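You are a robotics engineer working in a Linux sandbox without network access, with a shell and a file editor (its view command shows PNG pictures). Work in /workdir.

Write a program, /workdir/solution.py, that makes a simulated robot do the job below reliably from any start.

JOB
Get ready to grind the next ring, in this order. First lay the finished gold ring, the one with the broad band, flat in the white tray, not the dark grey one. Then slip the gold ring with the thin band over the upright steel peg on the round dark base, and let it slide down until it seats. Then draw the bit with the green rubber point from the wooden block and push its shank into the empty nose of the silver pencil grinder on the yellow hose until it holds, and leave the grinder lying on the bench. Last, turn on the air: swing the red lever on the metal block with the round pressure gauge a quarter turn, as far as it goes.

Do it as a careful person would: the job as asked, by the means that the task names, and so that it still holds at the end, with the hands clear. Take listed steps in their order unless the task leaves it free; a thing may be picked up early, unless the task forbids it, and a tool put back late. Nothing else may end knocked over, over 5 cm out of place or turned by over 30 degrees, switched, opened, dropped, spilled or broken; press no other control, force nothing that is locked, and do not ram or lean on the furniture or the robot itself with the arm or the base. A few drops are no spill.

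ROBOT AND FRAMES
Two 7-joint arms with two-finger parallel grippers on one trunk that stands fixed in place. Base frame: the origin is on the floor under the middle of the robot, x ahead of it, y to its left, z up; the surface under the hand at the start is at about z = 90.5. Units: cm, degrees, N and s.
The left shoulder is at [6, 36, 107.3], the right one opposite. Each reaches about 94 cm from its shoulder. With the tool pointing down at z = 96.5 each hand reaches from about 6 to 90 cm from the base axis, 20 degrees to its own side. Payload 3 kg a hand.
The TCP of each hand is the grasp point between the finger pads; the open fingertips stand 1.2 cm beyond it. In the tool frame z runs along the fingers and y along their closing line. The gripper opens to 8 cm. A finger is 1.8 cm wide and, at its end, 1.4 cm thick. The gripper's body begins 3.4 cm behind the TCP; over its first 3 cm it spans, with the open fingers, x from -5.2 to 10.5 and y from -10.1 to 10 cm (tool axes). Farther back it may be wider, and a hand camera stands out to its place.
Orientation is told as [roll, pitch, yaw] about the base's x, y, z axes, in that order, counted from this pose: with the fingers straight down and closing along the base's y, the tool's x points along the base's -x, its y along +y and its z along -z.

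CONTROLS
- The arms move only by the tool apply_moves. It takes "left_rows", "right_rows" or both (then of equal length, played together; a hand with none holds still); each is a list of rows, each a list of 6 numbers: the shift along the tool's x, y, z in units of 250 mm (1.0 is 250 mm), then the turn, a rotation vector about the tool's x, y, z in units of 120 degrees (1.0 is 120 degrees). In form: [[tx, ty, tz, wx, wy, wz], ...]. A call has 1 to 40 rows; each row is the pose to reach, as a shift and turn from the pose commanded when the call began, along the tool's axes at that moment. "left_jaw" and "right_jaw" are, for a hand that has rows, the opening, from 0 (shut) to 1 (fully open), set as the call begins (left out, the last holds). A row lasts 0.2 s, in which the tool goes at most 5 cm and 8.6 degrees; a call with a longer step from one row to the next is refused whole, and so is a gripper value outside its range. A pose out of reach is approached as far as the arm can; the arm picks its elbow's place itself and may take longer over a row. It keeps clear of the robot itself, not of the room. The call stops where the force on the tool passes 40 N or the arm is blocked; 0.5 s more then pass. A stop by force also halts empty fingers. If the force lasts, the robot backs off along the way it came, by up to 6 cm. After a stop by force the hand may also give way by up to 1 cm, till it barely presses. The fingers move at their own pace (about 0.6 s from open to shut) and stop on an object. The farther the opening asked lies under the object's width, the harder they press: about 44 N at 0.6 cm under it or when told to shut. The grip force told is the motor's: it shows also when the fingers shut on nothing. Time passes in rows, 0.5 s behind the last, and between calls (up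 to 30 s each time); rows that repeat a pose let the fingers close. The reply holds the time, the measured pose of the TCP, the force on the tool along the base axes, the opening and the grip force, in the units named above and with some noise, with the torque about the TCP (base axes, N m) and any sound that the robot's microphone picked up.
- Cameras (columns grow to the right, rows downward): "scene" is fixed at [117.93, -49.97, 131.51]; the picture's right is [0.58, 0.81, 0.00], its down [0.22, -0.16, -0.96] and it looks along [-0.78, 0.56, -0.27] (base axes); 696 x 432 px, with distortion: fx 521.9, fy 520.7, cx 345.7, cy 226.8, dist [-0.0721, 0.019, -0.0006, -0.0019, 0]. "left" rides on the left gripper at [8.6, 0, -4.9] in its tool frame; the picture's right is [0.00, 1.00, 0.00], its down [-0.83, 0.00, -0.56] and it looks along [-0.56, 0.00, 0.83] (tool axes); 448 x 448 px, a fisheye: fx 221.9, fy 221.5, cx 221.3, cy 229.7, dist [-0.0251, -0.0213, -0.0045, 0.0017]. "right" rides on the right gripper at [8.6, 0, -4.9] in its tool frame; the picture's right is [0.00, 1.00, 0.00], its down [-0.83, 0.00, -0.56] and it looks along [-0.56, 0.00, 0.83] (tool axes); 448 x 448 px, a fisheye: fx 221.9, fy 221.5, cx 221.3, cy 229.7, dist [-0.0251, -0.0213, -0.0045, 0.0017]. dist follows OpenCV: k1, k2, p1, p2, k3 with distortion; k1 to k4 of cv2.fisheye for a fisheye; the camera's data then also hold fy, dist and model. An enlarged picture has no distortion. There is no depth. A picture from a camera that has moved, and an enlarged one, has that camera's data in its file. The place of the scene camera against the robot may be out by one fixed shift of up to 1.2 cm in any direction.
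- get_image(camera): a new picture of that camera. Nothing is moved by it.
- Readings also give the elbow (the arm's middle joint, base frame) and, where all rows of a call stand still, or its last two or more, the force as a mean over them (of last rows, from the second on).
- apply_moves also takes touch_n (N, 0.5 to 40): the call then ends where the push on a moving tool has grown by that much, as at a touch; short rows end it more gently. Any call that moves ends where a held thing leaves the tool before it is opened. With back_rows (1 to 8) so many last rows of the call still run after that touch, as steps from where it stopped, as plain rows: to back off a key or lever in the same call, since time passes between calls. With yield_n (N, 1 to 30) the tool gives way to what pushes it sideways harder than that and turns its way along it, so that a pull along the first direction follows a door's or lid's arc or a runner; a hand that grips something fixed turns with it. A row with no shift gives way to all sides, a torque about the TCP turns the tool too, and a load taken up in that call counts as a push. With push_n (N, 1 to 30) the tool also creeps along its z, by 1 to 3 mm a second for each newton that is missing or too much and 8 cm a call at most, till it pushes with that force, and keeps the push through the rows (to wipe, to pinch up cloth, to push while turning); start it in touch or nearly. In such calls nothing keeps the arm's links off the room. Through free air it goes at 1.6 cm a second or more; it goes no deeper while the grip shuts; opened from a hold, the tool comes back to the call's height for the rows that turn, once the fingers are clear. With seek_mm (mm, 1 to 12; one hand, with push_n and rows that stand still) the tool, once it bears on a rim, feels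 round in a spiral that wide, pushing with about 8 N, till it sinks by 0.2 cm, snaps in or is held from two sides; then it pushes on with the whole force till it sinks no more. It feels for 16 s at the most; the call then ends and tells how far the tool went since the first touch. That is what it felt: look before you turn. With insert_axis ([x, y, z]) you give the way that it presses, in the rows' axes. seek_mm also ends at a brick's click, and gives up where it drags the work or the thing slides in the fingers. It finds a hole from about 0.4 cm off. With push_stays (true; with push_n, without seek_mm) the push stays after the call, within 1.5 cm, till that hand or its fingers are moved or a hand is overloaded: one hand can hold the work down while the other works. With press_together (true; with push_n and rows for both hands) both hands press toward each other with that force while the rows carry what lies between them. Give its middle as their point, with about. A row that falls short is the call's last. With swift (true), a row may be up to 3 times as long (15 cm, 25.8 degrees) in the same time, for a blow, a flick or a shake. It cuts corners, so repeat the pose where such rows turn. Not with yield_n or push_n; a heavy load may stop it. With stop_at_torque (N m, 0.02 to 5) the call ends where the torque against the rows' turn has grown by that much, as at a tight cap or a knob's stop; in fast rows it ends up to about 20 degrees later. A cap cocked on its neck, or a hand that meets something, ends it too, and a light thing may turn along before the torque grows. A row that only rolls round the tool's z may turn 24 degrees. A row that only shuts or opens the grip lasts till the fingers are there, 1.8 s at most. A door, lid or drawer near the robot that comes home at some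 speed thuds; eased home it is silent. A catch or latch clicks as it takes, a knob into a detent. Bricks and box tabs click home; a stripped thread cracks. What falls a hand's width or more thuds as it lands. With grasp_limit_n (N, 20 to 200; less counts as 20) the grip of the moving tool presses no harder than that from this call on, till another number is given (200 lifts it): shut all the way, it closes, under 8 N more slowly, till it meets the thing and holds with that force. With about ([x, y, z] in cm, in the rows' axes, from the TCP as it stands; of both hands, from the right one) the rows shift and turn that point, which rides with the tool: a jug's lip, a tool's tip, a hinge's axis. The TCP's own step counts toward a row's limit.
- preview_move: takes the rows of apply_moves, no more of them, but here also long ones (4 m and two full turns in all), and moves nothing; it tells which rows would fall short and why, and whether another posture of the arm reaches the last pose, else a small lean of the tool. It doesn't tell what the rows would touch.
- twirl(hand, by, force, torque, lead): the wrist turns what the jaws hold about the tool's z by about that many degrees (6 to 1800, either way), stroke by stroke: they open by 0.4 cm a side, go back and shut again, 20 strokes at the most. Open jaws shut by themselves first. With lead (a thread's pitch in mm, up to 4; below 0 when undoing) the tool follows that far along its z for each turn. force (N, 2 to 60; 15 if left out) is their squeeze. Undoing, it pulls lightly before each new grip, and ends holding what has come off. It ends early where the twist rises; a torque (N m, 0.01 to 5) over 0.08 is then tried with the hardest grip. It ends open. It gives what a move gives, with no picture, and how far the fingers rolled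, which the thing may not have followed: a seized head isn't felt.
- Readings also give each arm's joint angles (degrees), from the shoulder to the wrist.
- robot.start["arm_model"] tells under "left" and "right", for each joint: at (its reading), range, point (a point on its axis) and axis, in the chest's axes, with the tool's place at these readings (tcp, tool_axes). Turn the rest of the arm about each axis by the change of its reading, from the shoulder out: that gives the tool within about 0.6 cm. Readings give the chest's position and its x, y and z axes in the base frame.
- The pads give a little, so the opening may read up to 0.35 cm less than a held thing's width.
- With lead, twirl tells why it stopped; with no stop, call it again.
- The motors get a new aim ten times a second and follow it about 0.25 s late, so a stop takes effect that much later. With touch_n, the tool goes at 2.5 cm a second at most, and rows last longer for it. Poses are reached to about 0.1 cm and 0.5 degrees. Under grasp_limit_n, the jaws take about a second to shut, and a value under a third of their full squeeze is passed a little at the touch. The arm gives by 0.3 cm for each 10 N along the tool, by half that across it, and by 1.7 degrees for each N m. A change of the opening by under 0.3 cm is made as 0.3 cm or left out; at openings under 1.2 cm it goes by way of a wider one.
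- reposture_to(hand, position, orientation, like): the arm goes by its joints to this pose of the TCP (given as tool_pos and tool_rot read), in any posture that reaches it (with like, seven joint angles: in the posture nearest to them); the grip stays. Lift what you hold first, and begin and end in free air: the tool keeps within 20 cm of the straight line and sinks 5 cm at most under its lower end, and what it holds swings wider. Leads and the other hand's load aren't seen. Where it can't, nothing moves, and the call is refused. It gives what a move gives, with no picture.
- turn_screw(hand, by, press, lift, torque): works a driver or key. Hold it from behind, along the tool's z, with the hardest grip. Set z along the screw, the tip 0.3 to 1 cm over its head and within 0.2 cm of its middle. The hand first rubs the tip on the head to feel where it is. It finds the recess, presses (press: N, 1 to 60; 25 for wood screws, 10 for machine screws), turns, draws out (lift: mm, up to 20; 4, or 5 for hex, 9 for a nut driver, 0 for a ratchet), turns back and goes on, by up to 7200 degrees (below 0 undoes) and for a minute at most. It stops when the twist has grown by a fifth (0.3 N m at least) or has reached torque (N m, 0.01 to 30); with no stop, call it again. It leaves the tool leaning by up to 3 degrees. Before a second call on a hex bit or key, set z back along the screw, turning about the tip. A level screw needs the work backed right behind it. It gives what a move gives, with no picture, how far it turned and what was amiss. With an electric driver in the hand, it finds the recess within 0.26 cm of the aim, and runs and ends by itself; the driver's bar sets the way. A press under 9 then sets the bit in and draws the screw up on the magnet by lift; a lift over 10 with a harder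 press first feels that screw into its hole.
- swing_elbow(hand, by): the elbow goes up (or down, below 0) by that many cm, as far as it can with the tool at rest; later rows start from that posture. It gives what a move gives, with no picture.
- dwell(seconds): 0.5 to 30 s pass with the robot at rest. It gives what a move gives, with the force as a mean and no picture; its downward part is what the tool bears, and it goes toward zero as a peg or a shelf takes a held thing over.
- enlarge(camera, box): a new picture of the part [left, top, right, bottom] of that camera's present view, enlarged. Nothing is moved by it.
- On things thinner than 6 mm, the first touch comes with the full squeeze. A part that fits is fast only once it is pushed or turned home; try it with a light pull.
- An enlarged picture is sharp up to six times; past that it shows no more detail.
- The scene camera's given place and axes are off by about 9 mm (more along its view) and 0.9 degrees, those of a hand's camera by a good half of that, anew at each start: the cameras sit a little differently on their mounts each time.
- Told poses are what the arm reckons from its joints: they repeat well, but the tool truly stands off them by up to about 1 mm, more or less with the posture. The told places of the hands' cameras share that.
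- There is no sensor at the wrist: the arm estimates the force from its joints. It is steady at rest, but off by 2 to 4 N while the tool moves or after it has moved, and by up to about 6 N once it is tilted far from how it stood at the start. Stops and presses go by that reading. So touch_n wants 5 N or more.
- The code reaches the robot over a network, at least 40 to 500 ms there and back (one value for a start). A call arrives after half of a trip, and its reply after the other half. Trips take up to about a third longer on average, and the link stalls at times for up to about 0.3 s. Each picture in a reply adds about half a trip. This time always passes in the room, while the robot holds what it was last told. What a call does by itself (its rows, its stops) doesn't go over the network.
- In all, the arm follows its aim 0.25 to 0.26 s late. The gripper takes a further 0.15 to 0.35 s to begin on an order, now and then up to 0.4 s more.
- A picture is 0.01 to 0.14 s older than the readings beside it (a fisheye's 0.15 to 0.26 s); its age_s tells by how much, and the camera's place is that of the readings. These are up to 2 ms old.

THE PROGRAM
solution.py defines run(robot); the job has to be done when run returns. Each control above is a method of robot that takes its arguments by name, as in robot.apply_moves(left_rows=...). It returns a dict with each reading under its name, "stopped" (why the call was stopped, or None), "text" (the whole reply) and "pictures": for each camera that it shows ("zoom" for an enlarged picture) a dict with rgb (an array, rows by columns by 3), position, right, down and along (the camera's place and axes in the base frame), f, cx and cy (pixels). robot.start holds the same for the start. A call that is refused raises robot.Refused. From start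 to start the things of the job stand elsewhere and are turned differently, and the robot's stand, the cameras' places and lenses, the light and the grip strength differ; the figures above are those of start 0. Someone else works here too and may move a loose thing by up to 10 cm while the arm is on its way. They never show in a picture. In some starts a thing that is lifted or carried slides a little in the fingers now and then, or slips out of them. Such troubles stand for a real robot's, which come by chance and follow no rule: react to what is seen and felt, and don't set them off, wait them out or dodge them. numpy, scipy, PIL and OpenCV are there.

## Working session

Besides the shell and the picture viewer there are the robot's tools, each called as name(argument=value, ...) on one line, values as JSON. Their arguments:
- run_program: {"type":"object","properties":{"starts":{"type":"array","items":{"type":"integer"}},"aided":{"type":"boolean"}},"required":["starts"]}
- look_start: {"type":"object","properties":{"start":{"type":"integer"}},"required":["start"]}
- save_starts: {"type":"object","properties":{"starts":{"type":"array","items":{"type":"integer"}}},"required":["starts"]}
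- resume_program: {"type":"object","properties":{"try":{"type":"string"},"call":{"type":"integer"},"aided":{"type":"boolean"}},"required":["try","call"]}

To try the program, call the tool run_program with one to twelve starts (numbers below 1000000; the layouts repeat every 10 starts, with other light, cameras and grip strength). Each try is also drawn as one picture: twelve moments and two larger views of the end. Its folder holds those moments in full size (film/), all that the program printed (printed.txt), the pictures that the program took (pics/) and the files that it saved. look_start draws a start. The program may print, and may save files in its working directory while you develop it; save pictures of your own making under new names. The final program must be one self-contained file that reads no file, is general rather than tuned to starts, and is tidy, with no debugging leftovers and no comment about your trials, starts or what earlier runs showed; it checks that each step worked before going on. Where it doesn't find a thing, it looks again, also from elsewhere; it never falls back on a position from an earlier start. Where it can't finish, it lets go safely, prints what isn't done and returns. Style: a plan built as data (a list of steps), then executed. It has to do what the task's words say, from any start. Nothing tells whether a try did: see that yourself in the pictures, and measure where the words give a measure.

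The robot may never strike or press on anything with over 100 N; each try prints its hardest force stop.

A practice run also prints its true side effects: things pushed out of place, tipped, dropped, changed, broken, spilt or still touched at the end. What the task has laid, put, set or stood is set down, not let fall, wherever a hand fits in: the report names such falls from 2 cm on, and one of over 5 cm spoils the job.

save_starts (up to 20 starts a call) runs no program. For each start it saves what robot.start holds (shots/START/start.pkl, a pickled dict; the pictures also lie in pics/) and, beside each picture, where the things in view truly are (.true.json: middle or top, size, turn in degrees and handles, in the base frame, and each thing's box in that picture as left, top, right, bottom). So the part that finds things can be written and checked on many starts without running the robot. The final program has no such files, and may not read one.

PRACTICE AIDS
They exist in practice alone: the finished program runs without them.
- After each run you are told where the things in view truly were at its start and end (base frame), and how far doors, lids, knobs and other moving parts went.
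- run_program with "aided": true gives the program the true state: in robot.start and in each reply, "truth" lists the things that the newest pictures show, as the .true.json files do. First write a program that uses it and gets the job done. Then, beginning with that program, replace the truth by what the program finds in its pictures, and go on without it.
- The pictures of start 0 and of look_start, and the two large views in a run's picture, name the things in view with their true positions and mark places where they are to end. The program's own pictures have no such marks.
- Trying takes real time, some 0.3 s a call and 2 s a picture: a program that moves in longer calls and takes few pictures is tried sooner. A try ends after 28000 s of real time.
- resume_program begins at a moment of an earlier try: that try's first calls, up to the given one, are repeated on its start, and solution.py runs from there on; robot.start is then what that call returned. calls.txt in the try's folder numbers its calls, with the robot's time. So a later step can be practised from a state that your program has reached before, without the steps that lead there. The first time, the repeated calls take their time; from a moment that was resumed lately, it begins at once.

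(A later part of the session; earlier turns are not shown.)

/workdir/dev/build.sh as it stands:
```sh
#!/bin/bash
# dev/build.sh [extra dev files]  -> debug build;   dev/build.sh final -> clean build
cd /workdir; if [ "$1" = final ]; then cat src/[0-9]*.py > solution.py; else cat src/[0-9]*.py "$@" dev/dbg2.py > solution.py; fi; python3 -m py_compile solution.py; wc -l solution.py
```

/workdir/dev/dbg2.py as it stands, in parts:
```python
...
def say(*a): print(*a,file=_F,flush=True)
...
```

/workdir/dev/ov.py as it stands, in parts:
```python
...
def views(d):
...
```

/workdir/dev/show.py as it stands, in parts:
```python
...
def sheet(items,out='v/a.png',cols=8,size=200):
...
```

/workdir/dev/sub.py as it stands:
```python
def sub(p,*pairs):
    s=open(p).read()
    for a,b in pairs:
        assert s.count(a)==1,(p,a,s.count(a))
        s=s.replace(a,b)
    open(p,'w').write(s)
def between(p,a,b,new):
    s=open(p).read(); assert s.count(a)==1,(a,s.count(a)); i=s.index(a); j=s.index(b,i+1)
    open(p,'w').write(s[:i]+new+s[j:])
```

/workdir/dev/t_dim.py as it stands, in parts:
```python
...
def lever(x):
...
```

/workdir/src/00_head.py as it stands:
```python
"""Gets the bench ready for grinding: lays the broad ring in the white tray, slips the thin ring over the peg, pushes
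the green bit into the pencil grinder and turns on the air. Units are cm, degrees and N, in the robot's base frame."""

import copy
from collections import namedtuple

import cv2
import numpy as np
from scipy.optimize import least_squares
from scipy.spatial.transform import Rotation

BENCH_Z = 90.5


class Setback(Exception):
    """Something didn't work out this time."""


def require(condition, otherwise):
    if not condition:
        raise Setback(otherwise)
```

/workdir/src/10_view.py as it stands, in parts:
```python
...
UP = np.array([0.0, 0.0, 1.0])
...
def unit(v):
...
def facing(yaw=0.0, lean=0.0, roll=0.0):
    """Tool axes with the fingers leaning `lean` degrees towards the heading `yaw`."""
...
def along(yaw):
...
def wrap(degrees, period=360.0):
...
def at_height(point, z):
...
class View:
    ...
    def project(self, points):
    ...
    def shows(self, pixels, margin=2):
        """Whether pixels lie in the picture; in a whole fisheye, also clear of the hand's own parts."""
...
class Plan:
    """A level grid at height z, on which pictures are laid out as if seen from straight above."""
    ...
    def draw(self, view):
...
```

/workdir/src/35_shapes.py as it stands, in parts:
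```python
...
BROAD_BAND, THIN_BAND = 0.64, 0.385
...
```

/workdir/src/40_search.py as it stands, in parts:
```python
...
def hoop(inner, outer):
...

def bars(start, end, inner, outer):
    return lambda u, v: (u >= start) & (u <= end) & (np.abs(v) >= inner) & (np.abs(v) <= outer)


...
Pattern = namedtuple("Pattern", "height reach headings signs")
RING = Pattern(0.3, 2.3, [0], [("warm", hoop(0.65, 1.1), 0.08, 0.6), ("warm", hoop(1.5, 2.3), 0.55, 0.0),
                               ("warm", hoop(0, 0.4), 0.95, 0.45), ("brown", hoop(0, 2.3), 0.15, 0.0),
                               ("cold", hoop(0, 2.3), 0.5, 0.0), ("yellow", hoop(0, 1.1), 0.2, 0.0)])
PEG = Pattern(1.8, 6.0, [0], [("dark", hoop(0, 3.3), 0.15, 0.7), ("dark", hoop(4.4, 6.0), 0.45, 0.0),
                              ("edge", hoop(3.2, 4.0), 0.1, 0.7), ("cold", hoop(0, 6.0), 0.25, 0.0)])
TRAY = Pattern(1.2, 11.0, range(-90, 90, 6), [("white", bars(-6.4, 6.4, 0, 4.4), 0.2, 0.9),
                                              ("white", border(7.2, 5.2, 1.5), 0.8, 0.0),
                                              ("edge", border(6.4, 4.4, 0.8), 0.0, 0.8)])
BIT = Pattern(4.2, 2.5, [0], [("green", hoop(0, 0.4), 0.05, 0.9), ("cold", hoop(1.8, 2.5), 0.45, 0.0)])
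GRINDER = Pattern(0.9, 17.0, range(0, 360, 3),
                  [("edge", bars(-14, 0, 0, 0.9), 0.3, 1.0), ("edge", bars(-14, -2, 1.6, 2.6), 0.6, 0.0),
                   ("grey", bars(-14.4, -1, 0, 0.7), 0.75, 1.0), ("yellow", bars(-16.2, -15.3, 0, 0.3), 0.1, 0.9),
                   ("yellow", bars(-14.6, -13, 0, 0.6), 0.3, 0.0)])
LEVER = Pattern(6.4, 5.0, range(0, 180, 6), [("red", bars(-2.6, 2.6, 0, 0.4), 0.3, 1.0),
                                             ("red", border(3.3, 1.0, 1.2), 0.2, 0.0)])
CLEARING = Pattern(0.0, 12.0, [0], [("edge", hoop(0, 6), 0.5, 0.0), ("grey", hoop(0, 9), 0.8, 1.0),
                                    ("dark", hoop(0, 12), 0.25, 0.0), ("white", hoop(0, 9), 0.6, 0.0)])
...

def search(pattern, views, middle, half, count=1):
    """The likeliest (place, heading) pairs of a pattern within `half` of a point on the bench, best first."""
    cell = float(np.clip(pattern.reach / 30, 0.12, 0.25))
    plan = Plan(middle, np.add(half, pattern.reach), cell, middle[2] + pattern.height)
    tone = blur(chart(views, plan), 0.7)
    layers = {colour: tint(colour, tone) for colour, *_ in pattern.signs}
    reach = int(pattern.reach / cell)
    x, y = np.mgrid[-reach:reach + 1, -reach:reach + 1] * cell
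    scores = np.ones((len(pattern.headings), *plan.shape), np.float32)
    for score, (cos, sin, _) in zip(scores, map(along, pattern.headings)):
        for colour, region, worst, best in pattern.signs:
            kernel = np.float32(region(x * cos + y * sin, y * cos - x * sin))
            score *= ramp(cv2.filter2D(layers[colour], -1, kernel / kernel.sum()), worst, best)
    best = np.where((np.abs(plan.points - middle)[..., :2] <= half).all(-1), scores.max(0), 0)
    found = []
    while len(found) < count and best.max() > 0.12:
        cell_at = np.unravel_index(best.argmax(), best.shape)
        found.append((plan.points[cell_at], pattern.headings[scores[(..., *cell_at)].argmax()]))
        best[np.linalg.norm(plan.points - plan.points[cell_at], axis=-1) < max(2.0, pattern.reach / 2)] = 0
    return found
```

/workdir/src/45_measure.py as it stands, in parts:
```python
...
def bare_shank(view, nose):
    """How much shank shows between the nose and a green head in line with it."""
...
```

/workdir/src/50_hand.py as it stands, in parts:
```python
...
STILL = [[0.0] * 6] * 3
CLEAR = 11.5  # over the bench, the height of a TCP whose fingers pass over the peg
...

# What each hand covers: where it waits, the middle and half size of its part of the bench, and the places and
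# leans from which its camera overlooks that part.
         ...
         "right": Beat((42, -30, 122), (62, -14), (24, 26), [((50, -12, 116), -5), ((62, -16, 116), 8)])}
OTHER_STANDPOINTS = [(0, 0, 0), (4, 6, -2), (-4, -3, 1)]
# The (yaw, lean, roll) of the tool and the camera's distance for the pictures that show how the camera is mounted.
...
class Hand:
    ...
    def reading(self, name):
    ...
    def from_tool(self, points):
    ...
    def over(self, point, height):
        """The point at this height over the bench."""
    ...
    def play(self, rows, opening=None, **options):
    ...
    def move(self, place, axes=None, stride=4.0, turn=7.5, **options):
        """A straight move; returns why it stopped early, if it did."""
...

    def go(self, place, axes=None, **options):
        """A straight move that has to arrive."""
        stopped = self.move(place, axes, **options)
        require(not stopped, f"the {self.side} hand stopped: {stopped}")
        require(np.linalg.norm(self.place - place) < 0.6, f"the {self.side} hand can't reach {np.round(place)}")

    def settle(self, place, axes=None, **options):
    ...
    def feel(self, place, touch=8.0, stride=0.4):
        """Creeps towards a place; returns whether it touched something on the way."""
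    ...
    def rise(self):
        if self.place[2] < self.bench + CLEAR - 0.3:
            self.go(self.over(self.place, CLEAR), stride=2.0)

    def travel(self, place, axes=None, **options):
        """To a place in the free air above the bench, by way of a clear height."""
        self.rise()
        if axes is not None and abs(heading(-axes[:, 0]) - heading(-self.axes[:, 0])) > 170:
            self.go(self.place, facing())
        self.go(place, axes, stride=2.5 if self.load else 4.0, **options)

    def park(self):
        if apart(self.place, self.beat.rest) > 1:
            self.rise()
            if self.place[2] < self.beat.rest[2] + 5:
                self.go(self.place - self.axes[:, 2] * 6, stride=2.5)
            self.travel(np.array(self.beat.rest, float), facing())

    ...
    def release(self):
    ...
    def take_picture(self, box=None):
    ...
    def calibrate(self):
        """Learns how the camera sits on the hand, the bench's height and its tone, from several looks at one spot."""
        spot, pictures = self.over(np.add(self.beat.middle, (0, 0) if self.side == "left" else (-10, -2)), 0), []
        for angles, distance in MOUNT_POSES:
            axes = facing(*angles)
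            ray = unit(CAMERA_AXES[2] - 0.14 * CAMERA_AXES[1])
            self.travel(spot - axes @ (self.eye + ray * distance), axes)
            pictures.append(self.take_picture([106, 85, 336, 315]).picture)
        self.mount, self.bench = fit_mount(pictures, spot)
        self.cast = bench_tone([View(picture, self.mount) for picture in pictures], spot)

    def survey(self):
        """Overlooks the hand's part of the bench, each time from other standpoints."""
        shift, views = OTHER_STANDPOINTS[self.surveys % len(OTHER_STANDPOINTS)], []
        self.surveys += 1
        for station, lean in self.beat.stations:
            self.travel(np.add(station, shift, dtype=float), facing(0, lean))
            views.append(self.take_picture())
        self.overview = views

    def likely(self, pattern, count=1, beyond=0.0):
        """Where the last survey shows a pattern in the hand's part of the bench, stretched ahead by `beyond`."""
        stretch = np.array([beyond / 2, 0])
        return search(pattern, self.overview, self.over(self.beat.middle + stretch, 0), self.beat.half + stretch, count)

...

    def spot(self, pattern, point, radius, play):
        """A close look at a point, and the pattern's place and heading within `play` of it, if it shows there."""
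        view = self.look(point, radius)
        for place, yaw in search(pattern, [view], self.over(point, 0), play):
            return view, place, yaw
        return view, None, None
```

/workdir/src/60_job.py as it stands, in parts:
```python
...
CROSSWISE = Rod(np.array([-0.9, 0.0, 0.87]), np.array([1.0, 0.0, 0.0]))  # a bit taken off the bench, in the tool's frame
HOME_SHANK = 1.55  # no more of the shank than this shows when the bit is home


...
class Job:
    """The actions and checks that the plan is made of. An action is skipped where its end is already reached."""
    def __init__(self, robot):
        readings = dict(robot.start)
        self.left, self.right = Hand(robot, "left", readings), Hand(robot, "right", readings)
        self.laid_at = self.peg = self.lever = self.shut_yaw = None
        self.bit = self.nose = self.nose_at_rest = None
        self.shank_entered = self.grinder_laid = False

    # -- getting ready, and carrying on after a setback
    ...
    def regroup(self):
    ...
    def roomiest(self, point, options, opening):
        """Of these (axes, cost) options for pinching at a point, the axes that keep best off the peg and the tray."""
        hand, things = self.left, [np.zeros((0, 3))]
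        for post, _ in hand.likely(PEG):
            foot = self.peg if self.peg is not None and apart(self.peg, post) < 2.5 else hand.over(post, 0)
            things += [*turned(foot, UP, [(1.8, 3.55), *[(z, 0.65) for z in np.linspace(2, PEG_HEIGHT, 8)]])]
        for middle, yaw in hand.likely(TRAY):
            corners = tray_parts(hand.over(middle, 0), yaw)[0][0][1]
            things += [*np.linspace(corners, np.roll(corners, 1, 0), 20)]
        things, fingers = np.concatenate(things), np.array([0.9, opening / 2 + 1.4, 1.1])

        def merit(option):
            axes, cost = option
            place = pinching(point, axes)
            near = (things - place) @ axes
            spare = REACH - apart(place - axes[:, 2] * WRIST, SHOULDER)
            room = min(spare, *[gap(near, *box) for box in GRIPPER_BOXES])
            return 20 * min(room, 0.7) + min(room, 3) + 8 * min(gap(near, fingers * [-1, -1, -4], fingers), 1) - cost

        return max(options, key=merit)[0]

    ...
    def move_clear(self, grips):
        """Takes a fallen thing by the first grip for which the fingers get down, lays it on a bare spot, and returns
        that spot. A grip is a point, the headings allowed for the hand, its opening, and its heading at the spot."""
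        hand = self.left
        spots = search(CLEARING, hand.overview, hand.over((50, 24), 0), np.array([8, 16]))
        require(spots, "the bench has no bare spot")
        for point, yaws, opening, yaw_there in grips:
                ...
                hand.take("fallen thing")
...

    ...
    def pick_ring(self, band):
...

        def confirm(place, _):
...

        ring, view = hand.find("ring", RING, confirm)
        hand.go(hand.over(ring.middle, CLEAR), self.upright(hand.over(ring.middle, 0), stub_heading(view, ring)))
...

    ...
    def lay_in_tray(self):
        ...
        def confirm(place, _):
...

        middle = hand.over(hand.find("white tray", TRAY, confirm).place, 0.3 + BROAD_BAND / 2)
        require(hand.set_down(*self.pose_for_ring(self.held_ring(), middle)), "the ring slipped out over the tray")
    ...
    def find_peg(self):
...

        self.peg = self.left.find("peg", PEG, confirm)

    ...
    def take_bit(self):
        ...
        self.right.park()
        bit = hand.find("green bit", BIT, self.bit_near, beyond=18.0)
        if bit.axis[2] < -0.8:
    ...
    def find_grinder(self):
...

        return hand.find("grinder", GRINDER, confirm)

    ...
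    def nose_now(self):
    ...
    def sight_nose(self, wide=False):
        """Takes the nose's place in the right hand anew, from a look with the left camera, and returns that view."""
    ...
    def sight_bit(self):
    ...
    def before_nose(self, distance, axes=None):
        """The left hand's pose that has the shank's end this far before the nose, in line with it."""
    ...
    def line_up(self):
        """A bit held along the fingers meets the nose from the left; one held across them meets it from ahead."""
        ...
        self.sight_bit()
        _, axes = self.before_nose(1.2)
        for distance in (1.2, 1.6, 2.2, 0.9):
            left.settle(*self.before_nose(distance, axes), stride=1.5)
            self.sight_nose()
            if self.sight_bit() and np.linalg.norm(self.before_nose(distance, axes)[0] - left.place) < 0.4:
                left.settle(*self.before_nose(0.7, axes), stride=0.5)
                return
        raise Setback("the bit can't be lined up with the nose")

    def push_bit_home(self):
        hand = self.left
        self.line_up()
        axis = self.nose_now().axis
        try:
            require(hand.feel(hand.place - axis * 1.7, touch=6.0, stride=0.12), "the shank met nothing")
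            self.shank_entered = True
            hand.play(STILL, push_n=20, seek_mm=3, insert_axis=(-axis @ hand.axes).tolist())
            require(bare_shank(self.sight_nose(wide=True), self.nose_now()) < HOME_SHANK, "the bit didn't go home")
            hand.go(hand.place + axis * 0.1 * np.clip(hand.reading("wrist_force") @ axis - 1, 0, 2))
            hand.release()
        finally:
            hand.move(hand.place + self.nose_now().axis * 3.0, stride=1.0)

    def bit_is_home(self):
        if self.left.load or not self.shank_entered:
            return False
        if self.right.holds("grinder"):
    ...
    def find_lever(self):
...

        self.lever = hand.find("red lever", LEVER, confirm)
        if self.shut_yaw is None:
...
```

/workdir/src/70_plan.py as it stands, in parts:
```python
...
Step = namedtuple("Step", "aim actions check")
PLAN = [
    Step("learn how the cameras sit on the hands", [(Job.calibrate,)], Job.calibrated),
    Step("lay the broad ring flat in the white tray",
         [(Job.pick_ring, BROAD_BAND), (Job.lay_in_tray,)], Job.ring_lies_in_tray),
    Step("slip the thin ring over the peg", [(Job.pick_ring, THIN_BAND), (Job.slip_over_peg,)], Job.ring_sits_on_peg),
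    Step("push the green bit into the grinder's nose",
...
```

View /workdir/start0/pics/000_scene.png

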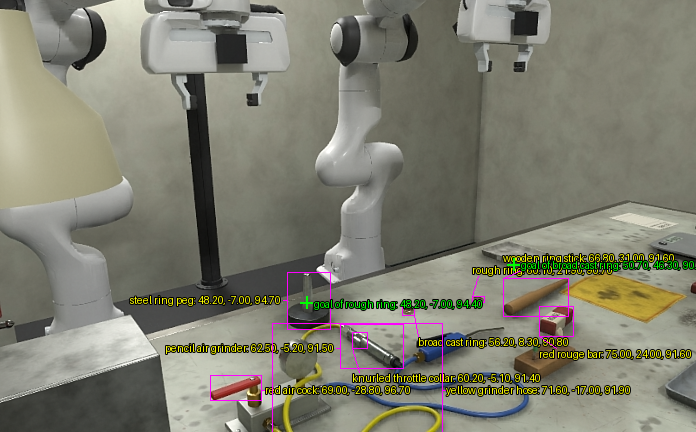

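```bash
cd /workdir && grep -h -A1 "seek_mm" runs/016_start3[2-5]/dbg.txt runs/019_start42/dbg.txt | cut -c1-1100 | head -12; grep -h "bare_shank" runs/01[5-9]*/dbg.txt | tr '\n' ' '
```

```text
140 L {'push_n': 20, 'seek_mm': 3, 'insert_axis': [0.32, -0.0, 0.95], 'left_rows': 3} [66.72, 3.0, 107.24] [-54.2, -12.8, 17.0] F[2.6, -0.8, -3.2] w0.55 stopped in row 3 (left hand): it sank and bears again, or is held from two sides; the commanded pose is now the measured one snap t 247.3
141 enlarge {'camera': 'left', 'box': [143, 196, 299, 352]}
--
136 L {'push_n': 20, 'seek_mm': 3, 'insert_axis': [0.34, -0.0, 0.94], 'left_rows': 3} [61.52, 8.47, 107.27] [-55.5, -12.5, 17.6] F[3.0, 2.7, 1.4] w0.55 stopped in row 3 (left hand): it sank and bears again, or is held from two sides; the commanded pose is now the measured one snap t 229.6
137 enlarge {'camera': 'left', 'box': [142, 189, 300, 347]}
--
141 L {'push_n': 20, 'seek_mm': 3, 'insert_axis': [0.39, -0.0, 0.92], 'left_rows': 3} [61.26, -1.58, 107.47] [-54.6, -13.5, 18.1] F[1.0, 0.7, 1.6] w0.58 stopped in row 3 (left hand): it sank and bears again, or is held from two sides; the commanded pose is now the measured one snap t 263.1
142 enlarge {'camera': 'left', 'box': [147, 205, 303, 361]}
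--
140 L {'push_n': 20, 'seek_mm': 3, 'insert_axis': [0.34, 0.01, 0.94], 'left_rows': 3} [61.54, 3.63, 107.27] [-55.8, -12.2, 16.2] F[-0.9, 0.5, 1.0] w0.53 stopped in row 3 (left hand): it sank and bears again, or is held from two sides; the commanded pose is now the measured one snap t 228.1
141 enlarge {'camera': 'left', 'box': [145, 197, 311, 363]}
--
    bare_shank 1.38     bare_shank 1.28     bare_shank 1.36     bare_shank 1.30     bare_shank 1.32     bare_shank 1.24     bare_shank 1.34     bare_shank 1.26     bare_shank 1.36     bare_shank 1.28     bare_shank 1.30     bare_shank 1.18     bare_shank 1.34     bare_shank 1.30     bare_shank 1.32     bare_shank 1.24     bare_shank 1.34     bare_shank 1.24     bare_shank 1.34     bare_shank 1.48 
```

```bash
cd /workdir && cat dev/ov.py; cat runs/016_start39/printed.txt | head; ls runs/016_start39
```

```text
# dev/ov.py rundir n1,n2,.. or a-b  [cols size]: pictures with best fit overlay
exec(open('dev/env.py').read())
def views(d):
    V,F=pickle.load(open(d+'/views.pkl','rb'))
    for n,x in V.items(): x['view']=View(x['pic'],x['mount'],x['cast']); x['fits']=[f for f in F if f[0]==n]
    return V
if __name__=='__main__':
    V=views(sys.argv[1]); ns=[]
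    for p in sys.argv[2].split(','):
        a=list(map(int,p.split('-'))); ns+=[n for n in V if a[0]<=n<=a[-1]]
    items=[]
    for n in ns:
        x=V[n]; f=max(x['fits'],key=lambda f:f[1]) if x['fits'] else None
        items.append((f'{n} {f[1]:.2f}',overlay(x['view'],f[2])) if f else (n,x['view'].rgb))
    sheet(items,cols=int(sys.argv[3]) if len(sys.argv)>3 else 5,size=int(sys.argv[4]) if len(sys.argv)>4 else 300)
All done.
calls.txt
dbg.txt
film
film.png
pics
printed.txt
solution.py
views.pkl
```

```bash
cd /workdir && cp -r src dev/old/src_b019 && python3 - <<'EOF'
exec(open('dev/sub.py').read())
H='src/50_hand.py'; J='src/60_job.py'; S='src/40_search.py'
between(H,'# What each hand covers','OTHER_STANDPOINTS =','''# Parts of the bench that a hand can come down on, by their middle and half size.
Area = namedtuple("Area", "middle half")
NEAR_PART, FAR_PART, RIGHT_PART = Area((50, 22), (21, 38)), Area((83, 11), (12, 20)), Area((62, -20), (24, 20))
OPEN_PART = Area((50, 24), (8, 16))

# For each hand: where it waits, the spot that it learns its camera's mount from, and the places and leans from which
# that camera overlooks its side of the bench.
Beat = namedtuple("Beat", "rest spot stations")
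BEATS = {"left": Beat((52, 34, 112), (53, 21), [((44, 44, 116), -10), ((44, 20, 116), -10), ((44, -2, 116), -10),
                                                ((68, 8, 116), 5), ((64, 36, 116), 5)]),
         "right": Beat((42, -30, 122), (52, -16), [((50, -12, 116), -5), ((62, -16, 116), 8)])}
''')
sub(H,('''    def go(self, place, axes=None, **options):
        """A straight move that has to arrive."""''','''    def go(self, place, axes=None, within=0.6, **options):
        """A straight move that has to arrive."""'''),
('np.linalg.norm(self.place - place) < 0.6, f"the','np.linalg.norm(self.place - place) < within, f"the'),
('self.go(self.over(self.place, CLEAR), stride=2.0)','self.go(self.over(self.place, CLEAR), within=1.5, stride=2.0)'),
('''            self.go(self.place, facing())
        self.go(place, axes, stride=2.5 if self.load else 4.0, **options)''','''            self.go(self.place, facing(), within=5.0)
        self.go(place, axes, within=5.0, stride=2.5 if self.load else 4.0, **options)'''),
('self.go(self.place - self.axes[:, 2] * 6, stride=2.5)','self.move(self.place - self.axes[:, 2] * 6, stride=2.5)'),
('self.over(np.add(self.beat.middle, (0, 0) if self.side == "left" else (-10, -2)), 0), []','self.over(self.beat.spot, 0), []'),
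("Overlooks the hand's part of the bench","Overlooks the hand's side of the bench"))
between(H,'    def likely(','    def spot(','''    def likely(self, pattern, area, count=1):
        """Where the last survey shows a pattern in a part of the bench."""
        if not self.overview:
            self.survey()
        return search(pattern, self.overview, self.over(area.middle, 0), np.array(area.half), count)

    def find(self, name, patterns, areas, confirm, count=2):
        """What `confirm` makes of the first likely place at which it sees the thing from close by."""
        for _ in OTHER_STANDPOINTS:
            for area, pattern in product(areas, patterns):
                for place, yaw in self.likely(pattern, area, count):
                    found = confirm(place, yaw)
                    if found is not None:
                        return found
            self.overview = []
        raise Setback(f"the {name} can't be found")

''')
sub('src/00_head.py',('from collections import namedtuple\n','from collections import namedtuple\nfrom itertools import cycle, product\n'))
sub(S,('''BIT = Pattern(4.2, 2.5, [0], [("green", hoop(0, 0.4), 0.05, 0.9), ("cold", hoop(1.8, 2.5), 0.45, 0.0)])
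''','''BIT = Pattern(4.2, 2.5, [0], [("green", hoop(0, 0.4), 0.05, 0.9), ("cold", hoop(1.8, 2.5), 0.45, 0.0)])
FALLEN_BIT = Pattern(0.3, 1.0, [0], [("green", hoop(0, 0.3), 0.05, 0.9)])
'''))
sub(J,('hand.likely(PEG)','hand.likely(PEG, NEAR_PART)'),('hand.likely(TRAY)','hand.likely(TRAY, NEAR_PART)'),
('search(CLEARING, hand.overview, hand.over((50, 24), 0), np.array([8, 16]))','hand.likely(CLEARING, OPEN_PART)'),
('hand.find("ring", RING, confirm)','hand.find("ring", [RING], [NEAR_PART, FAR_PART], confirm, count=4)'),
('hand.find("white tray", TRAY, confirm)','hand.find("white tray", [TRAY], [NEAR_PART], confirm)'),
('self.left.find("peg", PEG, confirm)','self.left.find("peg", [PEG], [NEAR_PART], confirm)'),
('hand.find("green bit", BIT, self.bit_near, beyond=18.0)','hand.find("green bit", [BIT, FALLEN_BIT], [FAR_PART, NEAR_PART], self.bit_near, count=1)'),
('hand.find("grinder", GRINDER, confirm)','hand.find("grinder", [GRINDER], [Area(self.lever.place + [-4, 24, 0], (20, 14))], confirm)'),
('hand.find("red lever", LEVER, confirm)','hand.find("red lever", [LEVER], [RIGHT_PART], confirm)'),
('''HOME_SHANK = 1.55  # no more of the shank than this shows when the bit is home
''','''HOME_SHANK = 1.7  # no more of the shank than this shows when the bit is home
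PUSHES = [(0.0, 20), (0.25, 25), (-0.25, 25), (0.0, 30)]  # try by try: the aim's shift towards the camera, and the force
'''),
('''        self.shank_entered = self.grinder_laid = False
''','''        self.pushes = cycle(PUSHES)
        self.shank_entered = self.grinder_laid = False
'''))
between(J,'        _, axes = self.before_nose(1.2)','    def bit_is_home','''        _, axes = self.before_nose(1.2)
        for distance in (1.2, 1.6, 2.2, 0.9):
            left.settle(*self.before_nose(distance, axes), stride=1.5)
            self.sight_nose()
            if self.sight_bit() and np.linalg.norm(self.before_nose(distance, axes)[0] - left.place) < 0.4:
                break
        return self.before_nose(0.7, axes)

    def push_bit_home(self):
        hand = self.left
        place, axes = self.line_up()
        axis, (shift, force) = self.nose_now().axis, next(self.pushes)
        aside = np.cross(axis, np.cross(hand.from_tool(hand.eye) - self.nose_now().tip, axis))
        hand.settle(place + unit(aside) * shift, axes, stride=0.5)
        try:
            require(hand.feel(hand.place - axis * 1.7, touch=6.0, stride=0.12), "the shank met nothing")
            self.shank_entered = True
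            reply = hand.play(STILL, push_n=force, seek_mm=3, insert_axis=(-axis @ hand.axes).tolist())
            require("snap" in (reply.get("heard") or ""), "the bit didn't snap in")
            require(bare_shank(self.sight_nose(wide=True), self.nose_now()) < HOME_SHANK, "the bit didn't go home")
            hand.go(hand.place + axis * 0.1 * np.clip(hand.reading("wrist_force") @ axis - 1, 0, 2))
            hand.release()
        finally:
            hand.move(hand.place + self.nose_now().axis * 3.0, stride=1.0)

''')
EOF
cat dev/env.py; dev/build.sh
```

```text
import glob,pickle,sys,time,json
for f in sorted(glob.glob('/workdir/src/[0-8]*.py')): exec(compile(open(f).read(),f,'exec'))
sys.path.insert(0,'/workdir/dev'); from show import sheet
np.set_printoptions(suppress=True,precision=2,linewidth=200)
import os
def load(pattern='runs/01[34]*'):
    out={}
    for d in sorted(glob.glob(pattern)):
        if not os.path.exists(d+'/shots.pkl'): continue
        sh=pickle.load(open(d+'/shots.pkl','rb')); s=int(d.split('start')[-1])
        cal=pickle.load(open(d+'/cal.pkl','rb')) if os.path.exists(d+'/cal.pkl') else {}
        for i,x in enumerate(sh):
            x['id']=f'{s}.{i}'; x['T']={q['name']+('.top' if 'top' in q else ''):q for q in x['truth'] or []}
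            x['view']=View(x['pic'],*([cal[x['side']][0],cal[x['side']][3]] if x['side'] in cal and len(cal[x['side']])>3 else [])); x['dir']=d
        out[s]=sh
    return out
def overlay(view,parts,up=1):
    im=cv2.resize(view.rgb,None,fx=up,fy=up,interpolation=cv2.INTER_CUBIC).copy()
    for k,(sec,c) in enumerate(parts):
        o=Outline(view,parts,k,spacing=7/up)
        for p in (o.pixels(parts) if len(o.normals) else []): cv2.circle(im,tuple(np.round(((p+.5)*up-.5)*16).astype(int).tolist()),16,(0,0,255) if c is None else (255,0,255),-1,cv2.LINE_AA,4)
    return im
1478 solution.py
```

```bash
cd /workdir && cat > dev/t_search.py <<'EOF'
exec(open('dev/ov.py').read().split("if __name__")[0])
def surveys(V,side,n):
    ns=[k for k in V if V[k]['side']==side and V[k]['view'].fisheye is not None]
    return [[V[k] for k in ns[i:i+n]] for i in range(0,len(ns)-n+1,n)]
def sc(pattern,vs,area,count):
    out=search(pattern,[v['view'] for v in vs],at_height(area.middle,vs[0]['bench']),np.array(area.half),count)
    return ' '.join(f'({p[0]:.0f},{p[1]:.0f}{"" if len(pattern.headings)==1 else ","+str(y)})' for p,y in out)
for d in sorted(glob.glob(sys.argv[1])):
    if not os.path.exists(d+'/views.pkl'): continue
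    V=views(d)
    for i,L in enumerate(surveys(V,'left',5)):
        print(d[-11:],i,'ringN',sc(RING,L,NEAR_PART,4),'ringF',sc(RING,L,FAR_PART,4),'| bitF',sc(BIT,L,FAR_PART,3),'bitN',sc(BIT,L,NEAR_PART,3),'fF',sc(FALLEN_BIT,L,FAR_PART,3),'fN',sc(FALLEN_BIT,L,NEAR_PART,3),'| peg',sc(PEG,L,NEAR_PART,2),'tray',sc(TRAY,L,NEAR_PART,2),'clear',sc(CLEARING,L,OPEN_PART,1))
    for R in surveys(V,'right',2)[:1]:
        lv=search(LEVER,[v['view'] for v in R],at_height(RIGHT_PART.middle,90.5),np.array(RIGHT_PART.half),1)[0][0]
        print('      lever',sc(LEVER,R,RIGHT_PART,2),'grinder',sc(GRINDER,R,Area(lv+[-4,26,0],(20,14)),2))
EOF
python3 dev/t_search.py 'runs/01[5-9]*' 2>&1 | cut -c1-230
```

```text
015_start30 0 ringN (60,22) (56,8) (68,20) (70,-3) ringF (84,7) (84,16) (76,20) (78,21) | bitF (81,9) bitN  fF (85,9) fN (31,-15) | peg (47,-7) (45,-6) tray (50,47,0) (44,47,0) clear (51,27)
      lever (69,-29,96) (69,-32,96) grinder (70,-6,357)
016_start31 0 ringN (34,30) (63,25) (70,25) (43,15) ringF (72,26) (79,13) (78,21) (74,12) | bitF (76,14) bitN  fF (79,15) fN (30,-14) | peg (38,5) (63,-16) tray (42,51,18) (37,48,-90) clear (51,14)
016_start31 1 ringN (42,51) (43,15) (63,25) (65,2) ringF (78,12) (75,12) (79,16) (79,21) | bitF (76,14) bitN  fF (78,14) fN (30,-12) | peg (38,6) (63,-15) tray (42,51,18) (37,48,-90) clear (51,14)
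016_start31 2 ringN (42,51) (70,25) (63,25) (70,27) ringF (72,26) (79,22) (79,12) (74,22) | bitF  bitN (50,-0) fF  fN (50,-1) | peg (38,5) (62,-16) tray (42,51,18) (36,50,-90) clear (51,14)
016_start31 3 ringN (42,51) (39,7) (63,25) (70,25) ringF (72,26) (79,13) (79,21) (74,13) | bitF  bitN (48,-1) fF  fN (50,-1) (31,-14) | peg (38,5) (63,-16) tray (42,51,18) (37,49,-90) clear (51,14)
016_start31 4 ringN (38,6) (42,51) (63,25) (65,2) ringF (78,12) (75,12) (78,21) (74,22) | bitF  bitN (48,-0) fF  fN (49,-1) (29,-12) | peg (38,6) (63,-15) tray (42,51,18) (37,48,-90) clear (51,14)
016_start31 5 ringN (42,51) (70,26) (63,25) (71,25) ringF (72,26) (79,22) (79,12) (75,12) | bitF  bitN (50,-0) fF  fN (50,-1) | peg (38,5) tray (42,51,18) (36,49,-90) clear (51,14)
016_start31 6 ringN (42,51) (39,7) (63,25) (71,25) ringF (72,26) (79,13) (79,21) (74,13) | bitF  bitN (48,-1) fF  fN (50,-1) (30,-14) | peg (38,5) (63,-16) tray (42,51,18) (37,49,-90) clear (51,14)
016_start31 7 ringN (38,6) (42,51) (63,25) (64,2) ringF (78,12) (74,13) (78,21) (75,22) | bitF  bitN (48,-0) fF  fN (49,-1) (30,-11) | peg (39,6) (63,-15) tray (42,51,18) (37,48,-90) clear (48,34)
016_start31 8 ringN (42,51) (70,26) (63,25) (65,3) ringF (72,26) (79,22) (79,13) (74,22) | bitF  bitN (50,-0) fF  fN (50,-1) | peg (38,5) tray (42,51,18) (37,49,-90) clear (51,14)
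016_start31 9 ringN (42,51) (39,7) (63,25) (70,25) ringF (72,26) (78,12) (79,21) (74,22) | bitF  bitN (48,-1) fF  fN (50,-1) | peg (38,5) (63,-16) tray (42,51,18) (37,49,-90) clear (51,14)
016_start31 10 ringN (38,6) (42,51) (64,26) (62,26) ringF (79,13) (74,13) (78,21) (74,22) | bitF  bitN (48,-1) fF  fN (49,-1) (30,-12) | peg (38,6) (61,-16) tray (42,51,18) (37,48,-90) clear (48,31)
016_start31 11 ringN (42,51) (70,26) (63,25) (64,3) ringF (72,26) (79,22) (79,13) (75,12) | bitF  bitN (50,-0) fF  fN (50,-1) | peg (38,5) tray (42,51,18) (36,49,-90) clear (51,14)
016_start31 12 ringN (42,51) (39,7) (63,25) (70,25) ringF (72,26) (79,12) (78,22) (75,12) | bitF  bitN (48,-1) (51,-0) fF  fN (50,-1) (31,-14) | peg (38,5) (63,-16) tray (42,51,18) (37,49,-90) clear (48,32)
016_start31 13 ringN (38,6) (42,51) (63,25) (65,2) ringF (78,12) (74,13) (79,21) (74,22) | bitF  bitN (48,-0) fF  fN (49,-1) (30,-12) | peg (38,5) (63,-15) tray (42,51,18) (37,48,-90) clear (48,34)
      lever (64,-24,90) (64,-27,96) grinder (65,-1,357)
016_start32 0 ringN (53,29) (58,31) (71,35) (71,22) ringF (81,20) (73,20) (75,-3) (89,7) | bitF (86,9) bitN  fF (90,9) fN (31,-15) (32,-16) | peg (47,4) tray (53,48,-6) (47,49,-6) clear (58,24)
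      lever (74,-29,96) (74,-27,90) grinder (75,-6,357)
016_start33 0 ringN (44,10) (53,9) (68,25) (69,2) ringF (77,26) (85,13) (75,26) (84,21) | bitF (81,14) bitN  fF (84,15) fN (30,-15) (32,-14) (30,-13) | peg (55,23) (67,-16) tray (43,42,48) (39,38,42) clear (57,38)
      lever (69,-24,90) (69,-27,90) grinder (70,-1,357)
016_start34 0 ringN (48,16) (41,20) (68,16) (70,-8) ringF (76,15) (83,2) (77,16) (84,11) | bitF (81,4) bitN  fF (85,4) fN (30,-16) | peg (48,-8) (45,-6) tray (51,48,84) (50,42,84) clear (50,8)
      lever (69,-34,96) (69,-32,90) grinder (70,-11,357)
016_start35 0 ringN (49,21) (58,11) (68,20) (70,-3) ringF (84,7) (77,20) (75,20) (84,16) | bitF (81,9) bitN  fF (84,9) fN (30,-15) (32,-15) | peg (46,8) (43,8) tray (48,38,-24) (43,40,-12) clear (57,18)
      lever (69,-29,96) (69,-27,90) grinder (70,-6,357)
016_start36 0 ringN (46,-6) (46,23) (68,20) (69,-3) ringF (84,7) (84,16) (76,20) (80,7) | bitF (81,9) bitN  fF (84,9) fN (31,-15) | peg (44,5) tray (46,34,-6) (40,34,-6) clear (54,19)
      lever (69,-30,96) (68,-27,90) grinder (70,-6,357)
016_start37 0 ringN (35,40) (53,7) (63,20) (65,-3) ringF (78,7) (79,16) (75,7) (72,20) | bitF (76,9) bitN  fF (79,9) fN (30,-16) | peg (46,25) tray (50,42,-78) (50,36,-84) clear (44,10)
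      lever (64,-29,96) (64,-27,90) grinder (65,-6,357)
016_start38 0 ringN (46,14) (50,3) (63,16) (71,15) ringF (78,2) (78,12) (71,15) (74,2) | bitF (76,4) bitN  fF (79,3) fN (31,-16) | peg (37,2) tray (48,33,24) (53,35,18) clear (53,10)
      lever (64,-34,90) (64,-36,96) grinder (65,-11,357)
016_start39 0 ringN (46,24) (40,40) (63,20) (64,-3) ringF (78,7) (79,16) (75,7) (79,11) | bitF (76,9) bitN  fF (79,9) fN (30,-15) | peg (44,6) tray (52,50,-90) (52,55,-90) clear (52,19)
      lever (64,-29,90) (64,-32,96) grinder (65,-6,357)
017_start40 0 ringN (60,22) (56,8) (68,20) (70,-3) ringF (83,7) (76,20) (84,16) (74,21) | bitF (81,9) bitN  fF (84,9) fN (29,-15) (31,-15) | peg (48,-7) (45,-6) tray (50,47,0) (44,47,0) clear (52,27)
017_start40 1 ringN (60,22) (56,8) (68,21) (70,-3) ringF (76,20) (83,17) (84,8) (80,8) | bitF  bitN (67,4) fF  fN (68,3) (33,-10) | peg (48,-6) (45,-6) tray (50,46,0) (44,47,0) clear (49,12)
017_start40 2 ringN (60,22) (56,8) (68,20) (70,-3) ringF (77,21) (84,17) (75,20) (84,8) | bitF  bitN  fF  fN  | peg (48,-6) (51,-6) tray (50,46,0) (44,46,0) clear (51,14)
017_start40 3 ringN (60,22) (56,8) (68,20) (70,-3) ringF (84,16) (76,20) (85,8) (78,21) | bitF  bitN  fF  fN (68,3) (30,-16) | peg (47,-7) (45,-5) tray (50,47,0) (44,47,0) clear (51,27)
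017_start40 4 ringN (60,22) (56,8) (68,21) (69,-3) ringF (76,20) (83,17) (83,7) (77,22) | bitF  bitN (67,4) fF  fN (68,3) (34,-10) (29,-13) | peg (48,-7) (45,-7) tray (50,46,0) (44,47,0) clear (49,13)
017_start40 5 ringN (60,22) (56,8) (68,20) (70,-3) ringF (77,20) (84,16) (75,20) (84,8) | bitF  bitN  fF  fN (68,3) | peg (48,-6) (45,-6) tray (50,46,0) (44,46,0) clear (52,29)
017_start40 6 ringN (60,22) (56,8) (68,20) (70,-3) ringF (84,16) (76,20) (78,21) (84,8) | bitF  bitN (67,3) fF  fN (68,3) (31,-15) | peg (47,-7) (45,-5) tray (50,47,0) (44,47,0) clear (51,27)
017_start40 7 ringN (60,22) (56,8) (68,21) (70,-3) ringF (76,20) (83,17) (84,8) (80,8) | bitF  bitN (67,4) fF  fN (68,3) (34,-11) (30,-13) | peg (48,-6) (45,-7) tray (50,47,0) (44,47,0) clear (51,27)
017_start40 8 ringN (60,22) (56,8) (68,20) (70,-3) ringF (77,21) (75,21) (84,17) (84,8) | bitF  bitN  fF  fN (68,3) | peg (48,-6) (45,-6) tray (50,46,0) (44,46,0) clear (53,29)
017_start40 9 ringN (60,22) (56,8) (68,20) (70,-3) ringF (76,20) (84,16) (78,21) (84,8) | bitF  bitN (66,3) fF  fN (68,3) (29,-15) (31,-15) | peg (47,-7) (45,-5) tray (50,47,0) (44,47,0) clear (51,27)
      lever (69,-29,96) (69,-27,90) grinder (70,-6,357)
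017_start41 0 ringN (34,30) (43,15) (63,25) (69,26) ringF (72,26) (79,13) (75,12) (78,22) | bitF (76,14) bitN  fF (78,15) fN (30,-14) | peg (38,6) (62,-15) tray (42,51,18) (36,48,-90) clear (48,30)
017_start41 1 ringN (34,30) (43,15) (63,25) (33,55) ringF (78,22) (78,12) (74,13) (79,21) | bitF  bitN (61,12) fF  fN (61,11) | peg (38,6) (63,-14) tray (41,51,18) (37,48,-90) clear (48,32)
      lever (64,-24,96) (64,-22,90) grinder (65,-1,357)
018_start41 0 ringN (34,30) (43,15) (63,25) (70,25) ringF (72,26) (79,13) (78,22) (74,12) | bitF (76,14) bitN  fF (78,15) fN (30,-14) | peg (38,6) (62,-15) tray (42,51,18) (36,48,-90) clear (45,26)
018_start41 1 ringN (34,30) (43,15) (63,25) (33,55) ringF (78,12) (74,13) (78,21) (74,22) | bitF  bitN (62,13) fF  fN (62,12) (30,-11) | peg (38,6) (62,-14) tray (41,51,18) (37,48,-90) clear (47,30)
018_start41 2 ringN (34,30) (43,15) (69,26) (63,25) ringF (72,26) (79,22) (79,13) (74,12) | bitF  bitN (61,11) fF  fN (62,12) | peg (38,5) (62,-16) tray (42,50,18) (36,48,-90) clear (48,29)
018_start41 3 ringN (33,30) (43,16) (63,25) (69,26) ringF (72,26) (78,22) (78,12) (74,12) | bitF  bitN (62,12) fF  fN (62,12) (30,-14) | peg (38,6) (62,-15) tray (42,51,18) (36,48,-90) clear (45,30)
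      lever (64,-24,90) (64,-27,96) grinder (65,-1,357)
018_start42 0 ringN (53,29) (58,31) (71,35) (71,22) ringF (75,-3) (73,20) (81,20) (89,7) | bitF (86,9) bitN  fF (90,9) fN (30,-15) (33,-16) | peg (47,5) tray (53,49,-6) (47,50,-6) clear (58,19)
018_start42 1 ringN (57,31) (52,29) (71,35) (71,22) ringF (73,21) (81,20) (75,-3) (82,21) | bitF (74,17) bitN  fF (76,17) fN (33,-13) (34,-9) (36,-10) | peg (47,5) tray (53,49,-6) (48,50,-12) clear (58,15)
      lever (74,-30,90) (74,-32,96) grinder (75,-6,357)
019_start41 0 ringN (34,30) (43,15) (63,25) (69,26) ringF (72,26) (79,13) (78,22) (75,12) | bitF (76,14) bitN  fF (79,15) fN (30,-14) | peg (38,6) (62,-15) tray (42,51,18) (36,48,-90) clear (45,26)
019_start41 1 ringN (34,30) (43,16) (63,25) (33,32) ringF (74,14) (78,12) (78,21) (74,22) | bitF  bitN  fF  fN  | peg (38,6) (63,-14) tray (41,51,18) (37,48,-90) clear (48,32)
019_start41 2 ringN (34,30) (43,15) (70,26) (63,26) ringF (72,26) (79,22) (79,13) (74,13) | bitF  bitN  fF  fN  | peg (38,5) (62,-16) tray (42,50,18) (36,48,-90) clear (47,29)
019_start41 3 ringN (34,30) (43,15) (63,25) (69,26) ringF (72,26) (78,13) (78,22) (75,12) | bitF  bitN  fF  fN (30,-14) | peg (38,6) (62,-15) tray (42,51,18) (36,48,-90) clear (44,27)
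019_start41 4 ringN (34,30) (43,16) (63,26) (61,40) ringF (78,12) (75,13) (78,21) (74,22) | bitF  bitN  fF  fN (29,-12) | peg (38,6) (62,-14) tray (42,51,18) (37,48,-90) clear (46,29)
      lever (64,-24,96) (64,-27,96) grinder (65,-1,357)
019_start42 0 ringN (52,29) (57,31) (71,35) (71,22) ringF (73,20) (81,20) (74,-3) (82,20) | bitF (86,9) bitN  fF (90,9) fN (30,-15) (32,-15) | peg (47,4) tray (53,49,-6) (47,49,0) clear (58,16)
019_start42 1 ringN (57,31) (52,29) (71,35) (71,22) ringF (73,21) (81,21) (82,20) (74,-3) | bitF (72,9) bitN  fF (73,8) fN (32,-12) (34,-9) | peg (47,5) tray (53,49,-6) (46,52,-90) clear (58,15)
019_start42 2 ringN (52,29) (57,31) (71,22) (71,40) ringF (81,20) (75,-3) (83,20) (73,20) | bitF (71,8) bitN (71,8) fF (73,8) fN  | peg (47,5) tray (53,49,-6) (48,49,-6) clear (58,15)
      lever (74,-29,90) (74,-32,96) grinder (75,-6,357)
```

```bash
cd /workdir && python3 - <<'EOF'
exec(open('dev/sub.py').read())
sub('src/40_search.py',('FALLEN_BIT = Pattern(0.3, 1.0, [0], [("green", hoop(0, 0.3), 0.05, 0.9)])','FALLEN_BIT = BIT._replace(height=0.3)'))
EOF
cat > dev/t_ring.py <<'EOF'
exec(open('dev/ov.py').read().split("if __name__")[0])
import inspect
src=open('src/40_search.py').read(); src=src[src.index('def search'):].replace('def search','def search2').replace('.argmax()]))','.argmax()],best.max()))')
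exec(src)
def surveys(V,side,n):
    ns=[k for k in V if V[k]['side']==side and V[k]['view'].fisheye is not None]
    return [[V[k] for k in ns[i:i+n]] for i in range(0,len(ns)-n+1,n)]
items=[]
for d in sorted(glob.glob(sys.argv[1])):
    if not os.path.exists(d+'/views.pkl'): continue
    V=views(d); L=surveys(V,'left',5)[0]; vs=[v['view'] for v in L]
    out=search2(RING,vs,at_height(NEAR_PART.middle,L[0]['bench']),np.array(NEAR_PART.half),6)
    print(d[-11:],' '.join(f'({p[0]:.0f},{p[1]:.0f}){s:.2f}' for p,y,s in out))
    for p,y,s in out:
        pl=Plan(p,3,0.04,p[2]); v=min([v for v in vs if v.shows(v.project(p))] or vs,key=lambda v:np.linalg.norm(v.eye-p))
        items.append((f'{d[-2:]} {s:.2f}',pl.draw(v)[0]))
    items+= [('',np.zeros((9,9,3),np.uint8))]*(6-len(out))
sheet(items,cols=12,size=120)
EOF
python3 dev/t_ring.py 'runs/01[5-6]*'
```

```text
015_start30 (60,22)0.79 (56,8)0.38 (68,20)0.31 (70,-3)0.24 (70,-1)0.19 (66,35)0.19
016_start31 (34,30)0.50 (63,25)0.34 (70,25)0.31 (43,15)0.29 (65,3)0.21 (70,27)0.20
016_start32 (53,29)0.64 (58,31)0.50 (71,35)0.15 (71,22)0.12
016_start33 (44,10)0.48 (53,9)0.42 (68,25)0.30 (69,2)0.25 (69,27)0.19 (66,26)0.15
016_start34 (48,16)0.76 (41,20)0.70 (68,16)0.34 (70,-8)0.29 (69,17)0.18 (66,30)0.18
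016_start35 (49,21)0.58 (58,11)0.50 (68,20)0.29 (70,-3)0.26 (69,22)0.21 (70,-1)0.18
016_start36 (46,-6)0.78 (46,23)0.63 (68,20)0.32 (69,-3)0.23 (69,22)0.19 (66,35)0.18
016_start37 (35,40)0.52 (53,7)0.39 (63,20)0.31 (65,-3)0.23 (61,35)0.20 (61,22)0.19
016_start38 (46,14)0.78 (50,3)0.53 (63,16)0.42 (71,15)0.23 (61,30)0.22 (65,-8)0.21
016_start39 (46,24)0.66 (40,40)0.57 (63,20)0.29 (64,-3)0.22 (61,21)0.21 (61,35)0.21
```

View /workdir/v/a.png

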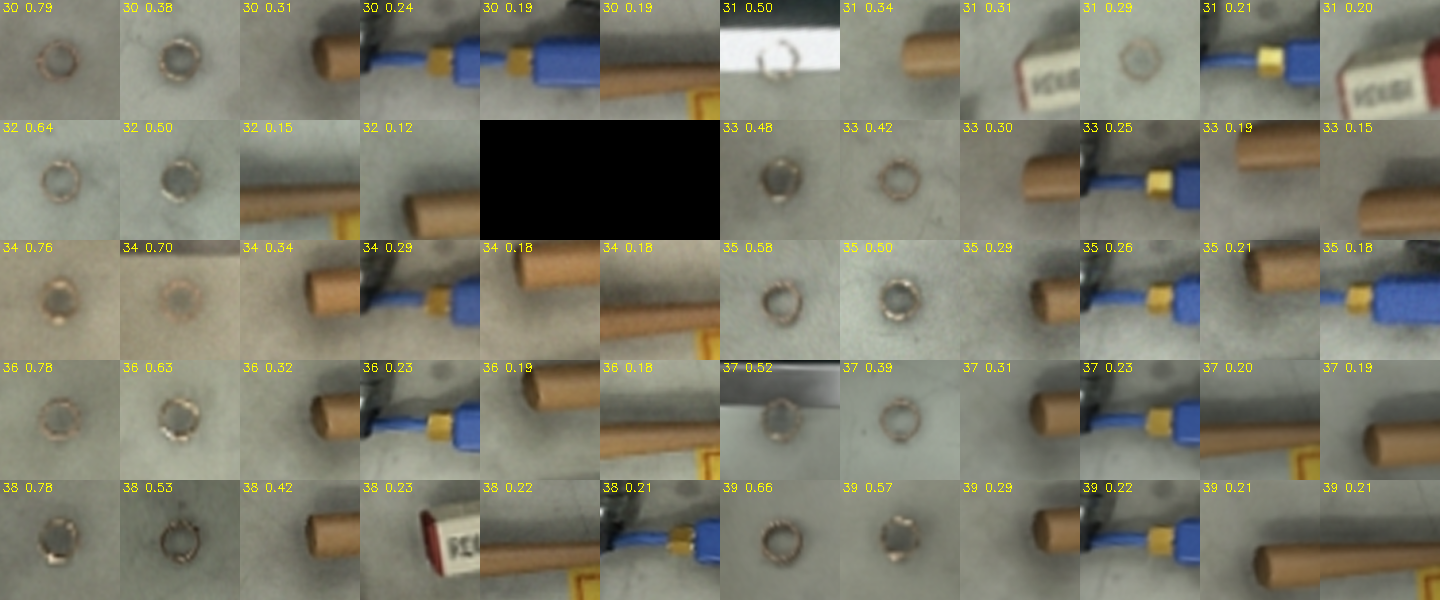

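```bash
cd /workdir && python3 - <<'EOF'
exec(open('dev/sub.py').read())
sub('src/40_search.py',('''def bars(start''','''def arc(inner, outer, yaw):
    return lambda u, v: hoop(inner, outer)(u, v) & (np.abs(wrap(np.degrees(np.arctan2(v, u)) - yaw)) <= 45)


def bars(start'''),
('''("cold", hoop(0, 2.3), 0.5, 0.0), ("yellow", hoop(0, 1.1), 0.2, 0.0)])''','''("cold", hoop(0, 2.3), 0.5, 0.0), ("yellow", hoop(0, 1.1), 0.2, 0.0),
                               *[("warm", arc(0.65, 1.1, yaw), -0.06, 0.15) for yaw in (0, 90, 180, 270)]])'''))
EOF
python3 dev/t_ring.py 'runs/01[5-9]*'
```

```text
015_start30 (60,22)0.79 (56,8)0.38 (68,21)0.27
016_start31 (34,30)0.50 (43,15)0.29 (71,25)0.24 (63,25)0.22 (70,27)0.15
016_start32 (53,29)0.64 (58,31)0.50
016_start33 (44,10)0.48 (53,9)0.42 (68,25)0.29 (38,-5)0.12
016_start34 (48,16)0.76 (41,20)0.70 (68,16)0.34
016_start35 (49,21)0.58 (58,11)0.50 (68,21)0.21
016_start36 (46,-6)0.78 (46,23)0.63 (68,20)0.23
016_start37 (35,40)0.52 (53,7)0.39 (63,20)0.19 (71,20)0.18
016_start38 (46,14)0.78 (50,3)0.53 (63,16)0.42 (71,15)0.19
016_start39 (46,24)0.66 (40,40)0.57 (63,21)0.26 (71,20)0.19
017_start40 (60,22)0.72 (56,8)0.37 (68,21)0.21
017_start41 (34,30)0.58 (43,15)0.43 (71,25)0.23 (63,25)0.22
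018_start41 (34,30)0.53 (43,15)0.42 (63,25)0.24 (70,25)0.23 (64,27)0.12
018_start42 (53,29)0.67 (58,31)0.53
019_start41 (34,30)0.62 (43,15)0.40 (63,25)0.24 (71,25)0.19
019_start42 (52,29)0.61 (57,31)0.47
```

```bash
cd /workdir
cat > dev/x_dropring.py <<'EOF'


# ---- dev: let rings fall, then carry on
_r=np.random.default_rng(1)
def _dropper(band,where):
    st={}
    def drop(job):
        if st: return
        h=job.left; r=np.random.default_rng(int(abs(h.lens['f'])*1000)+len(_D)); _D.append(1)
        if where=='peg':
            job.find_peg(); p=job.peg+UP*11.5+along(r.uniform(0,360))*r.uniform(.6,2.0); h.go(p)
        else:
            p=h.over((r.uniform(42,58),r.uniform(0,40)),11.5); h.travel(p)
        h.release(); st[1]=1; h.play(STILL*3); h.take_picture(); say('DROP',where,p); job.regroup()
    return Step('drop',[(Job.pick_ring,band),(drop,)],lambda j:bool(st))
_D=[]
PLAN[1:]=[_dropper(BROAD_BAND,'any'),_dropper(BROAD_BAND,'any'),PLAN[1],_dropper(THIN_BAND,'any'),_dropper(THIN_BAND,'peg'),_dropper(THIN_BAND,'peg'),PLAN[2]]
TRIES=2
EOF
dev/build.sh dev/x_dropring.py
```

```text
1501 solution.py
```

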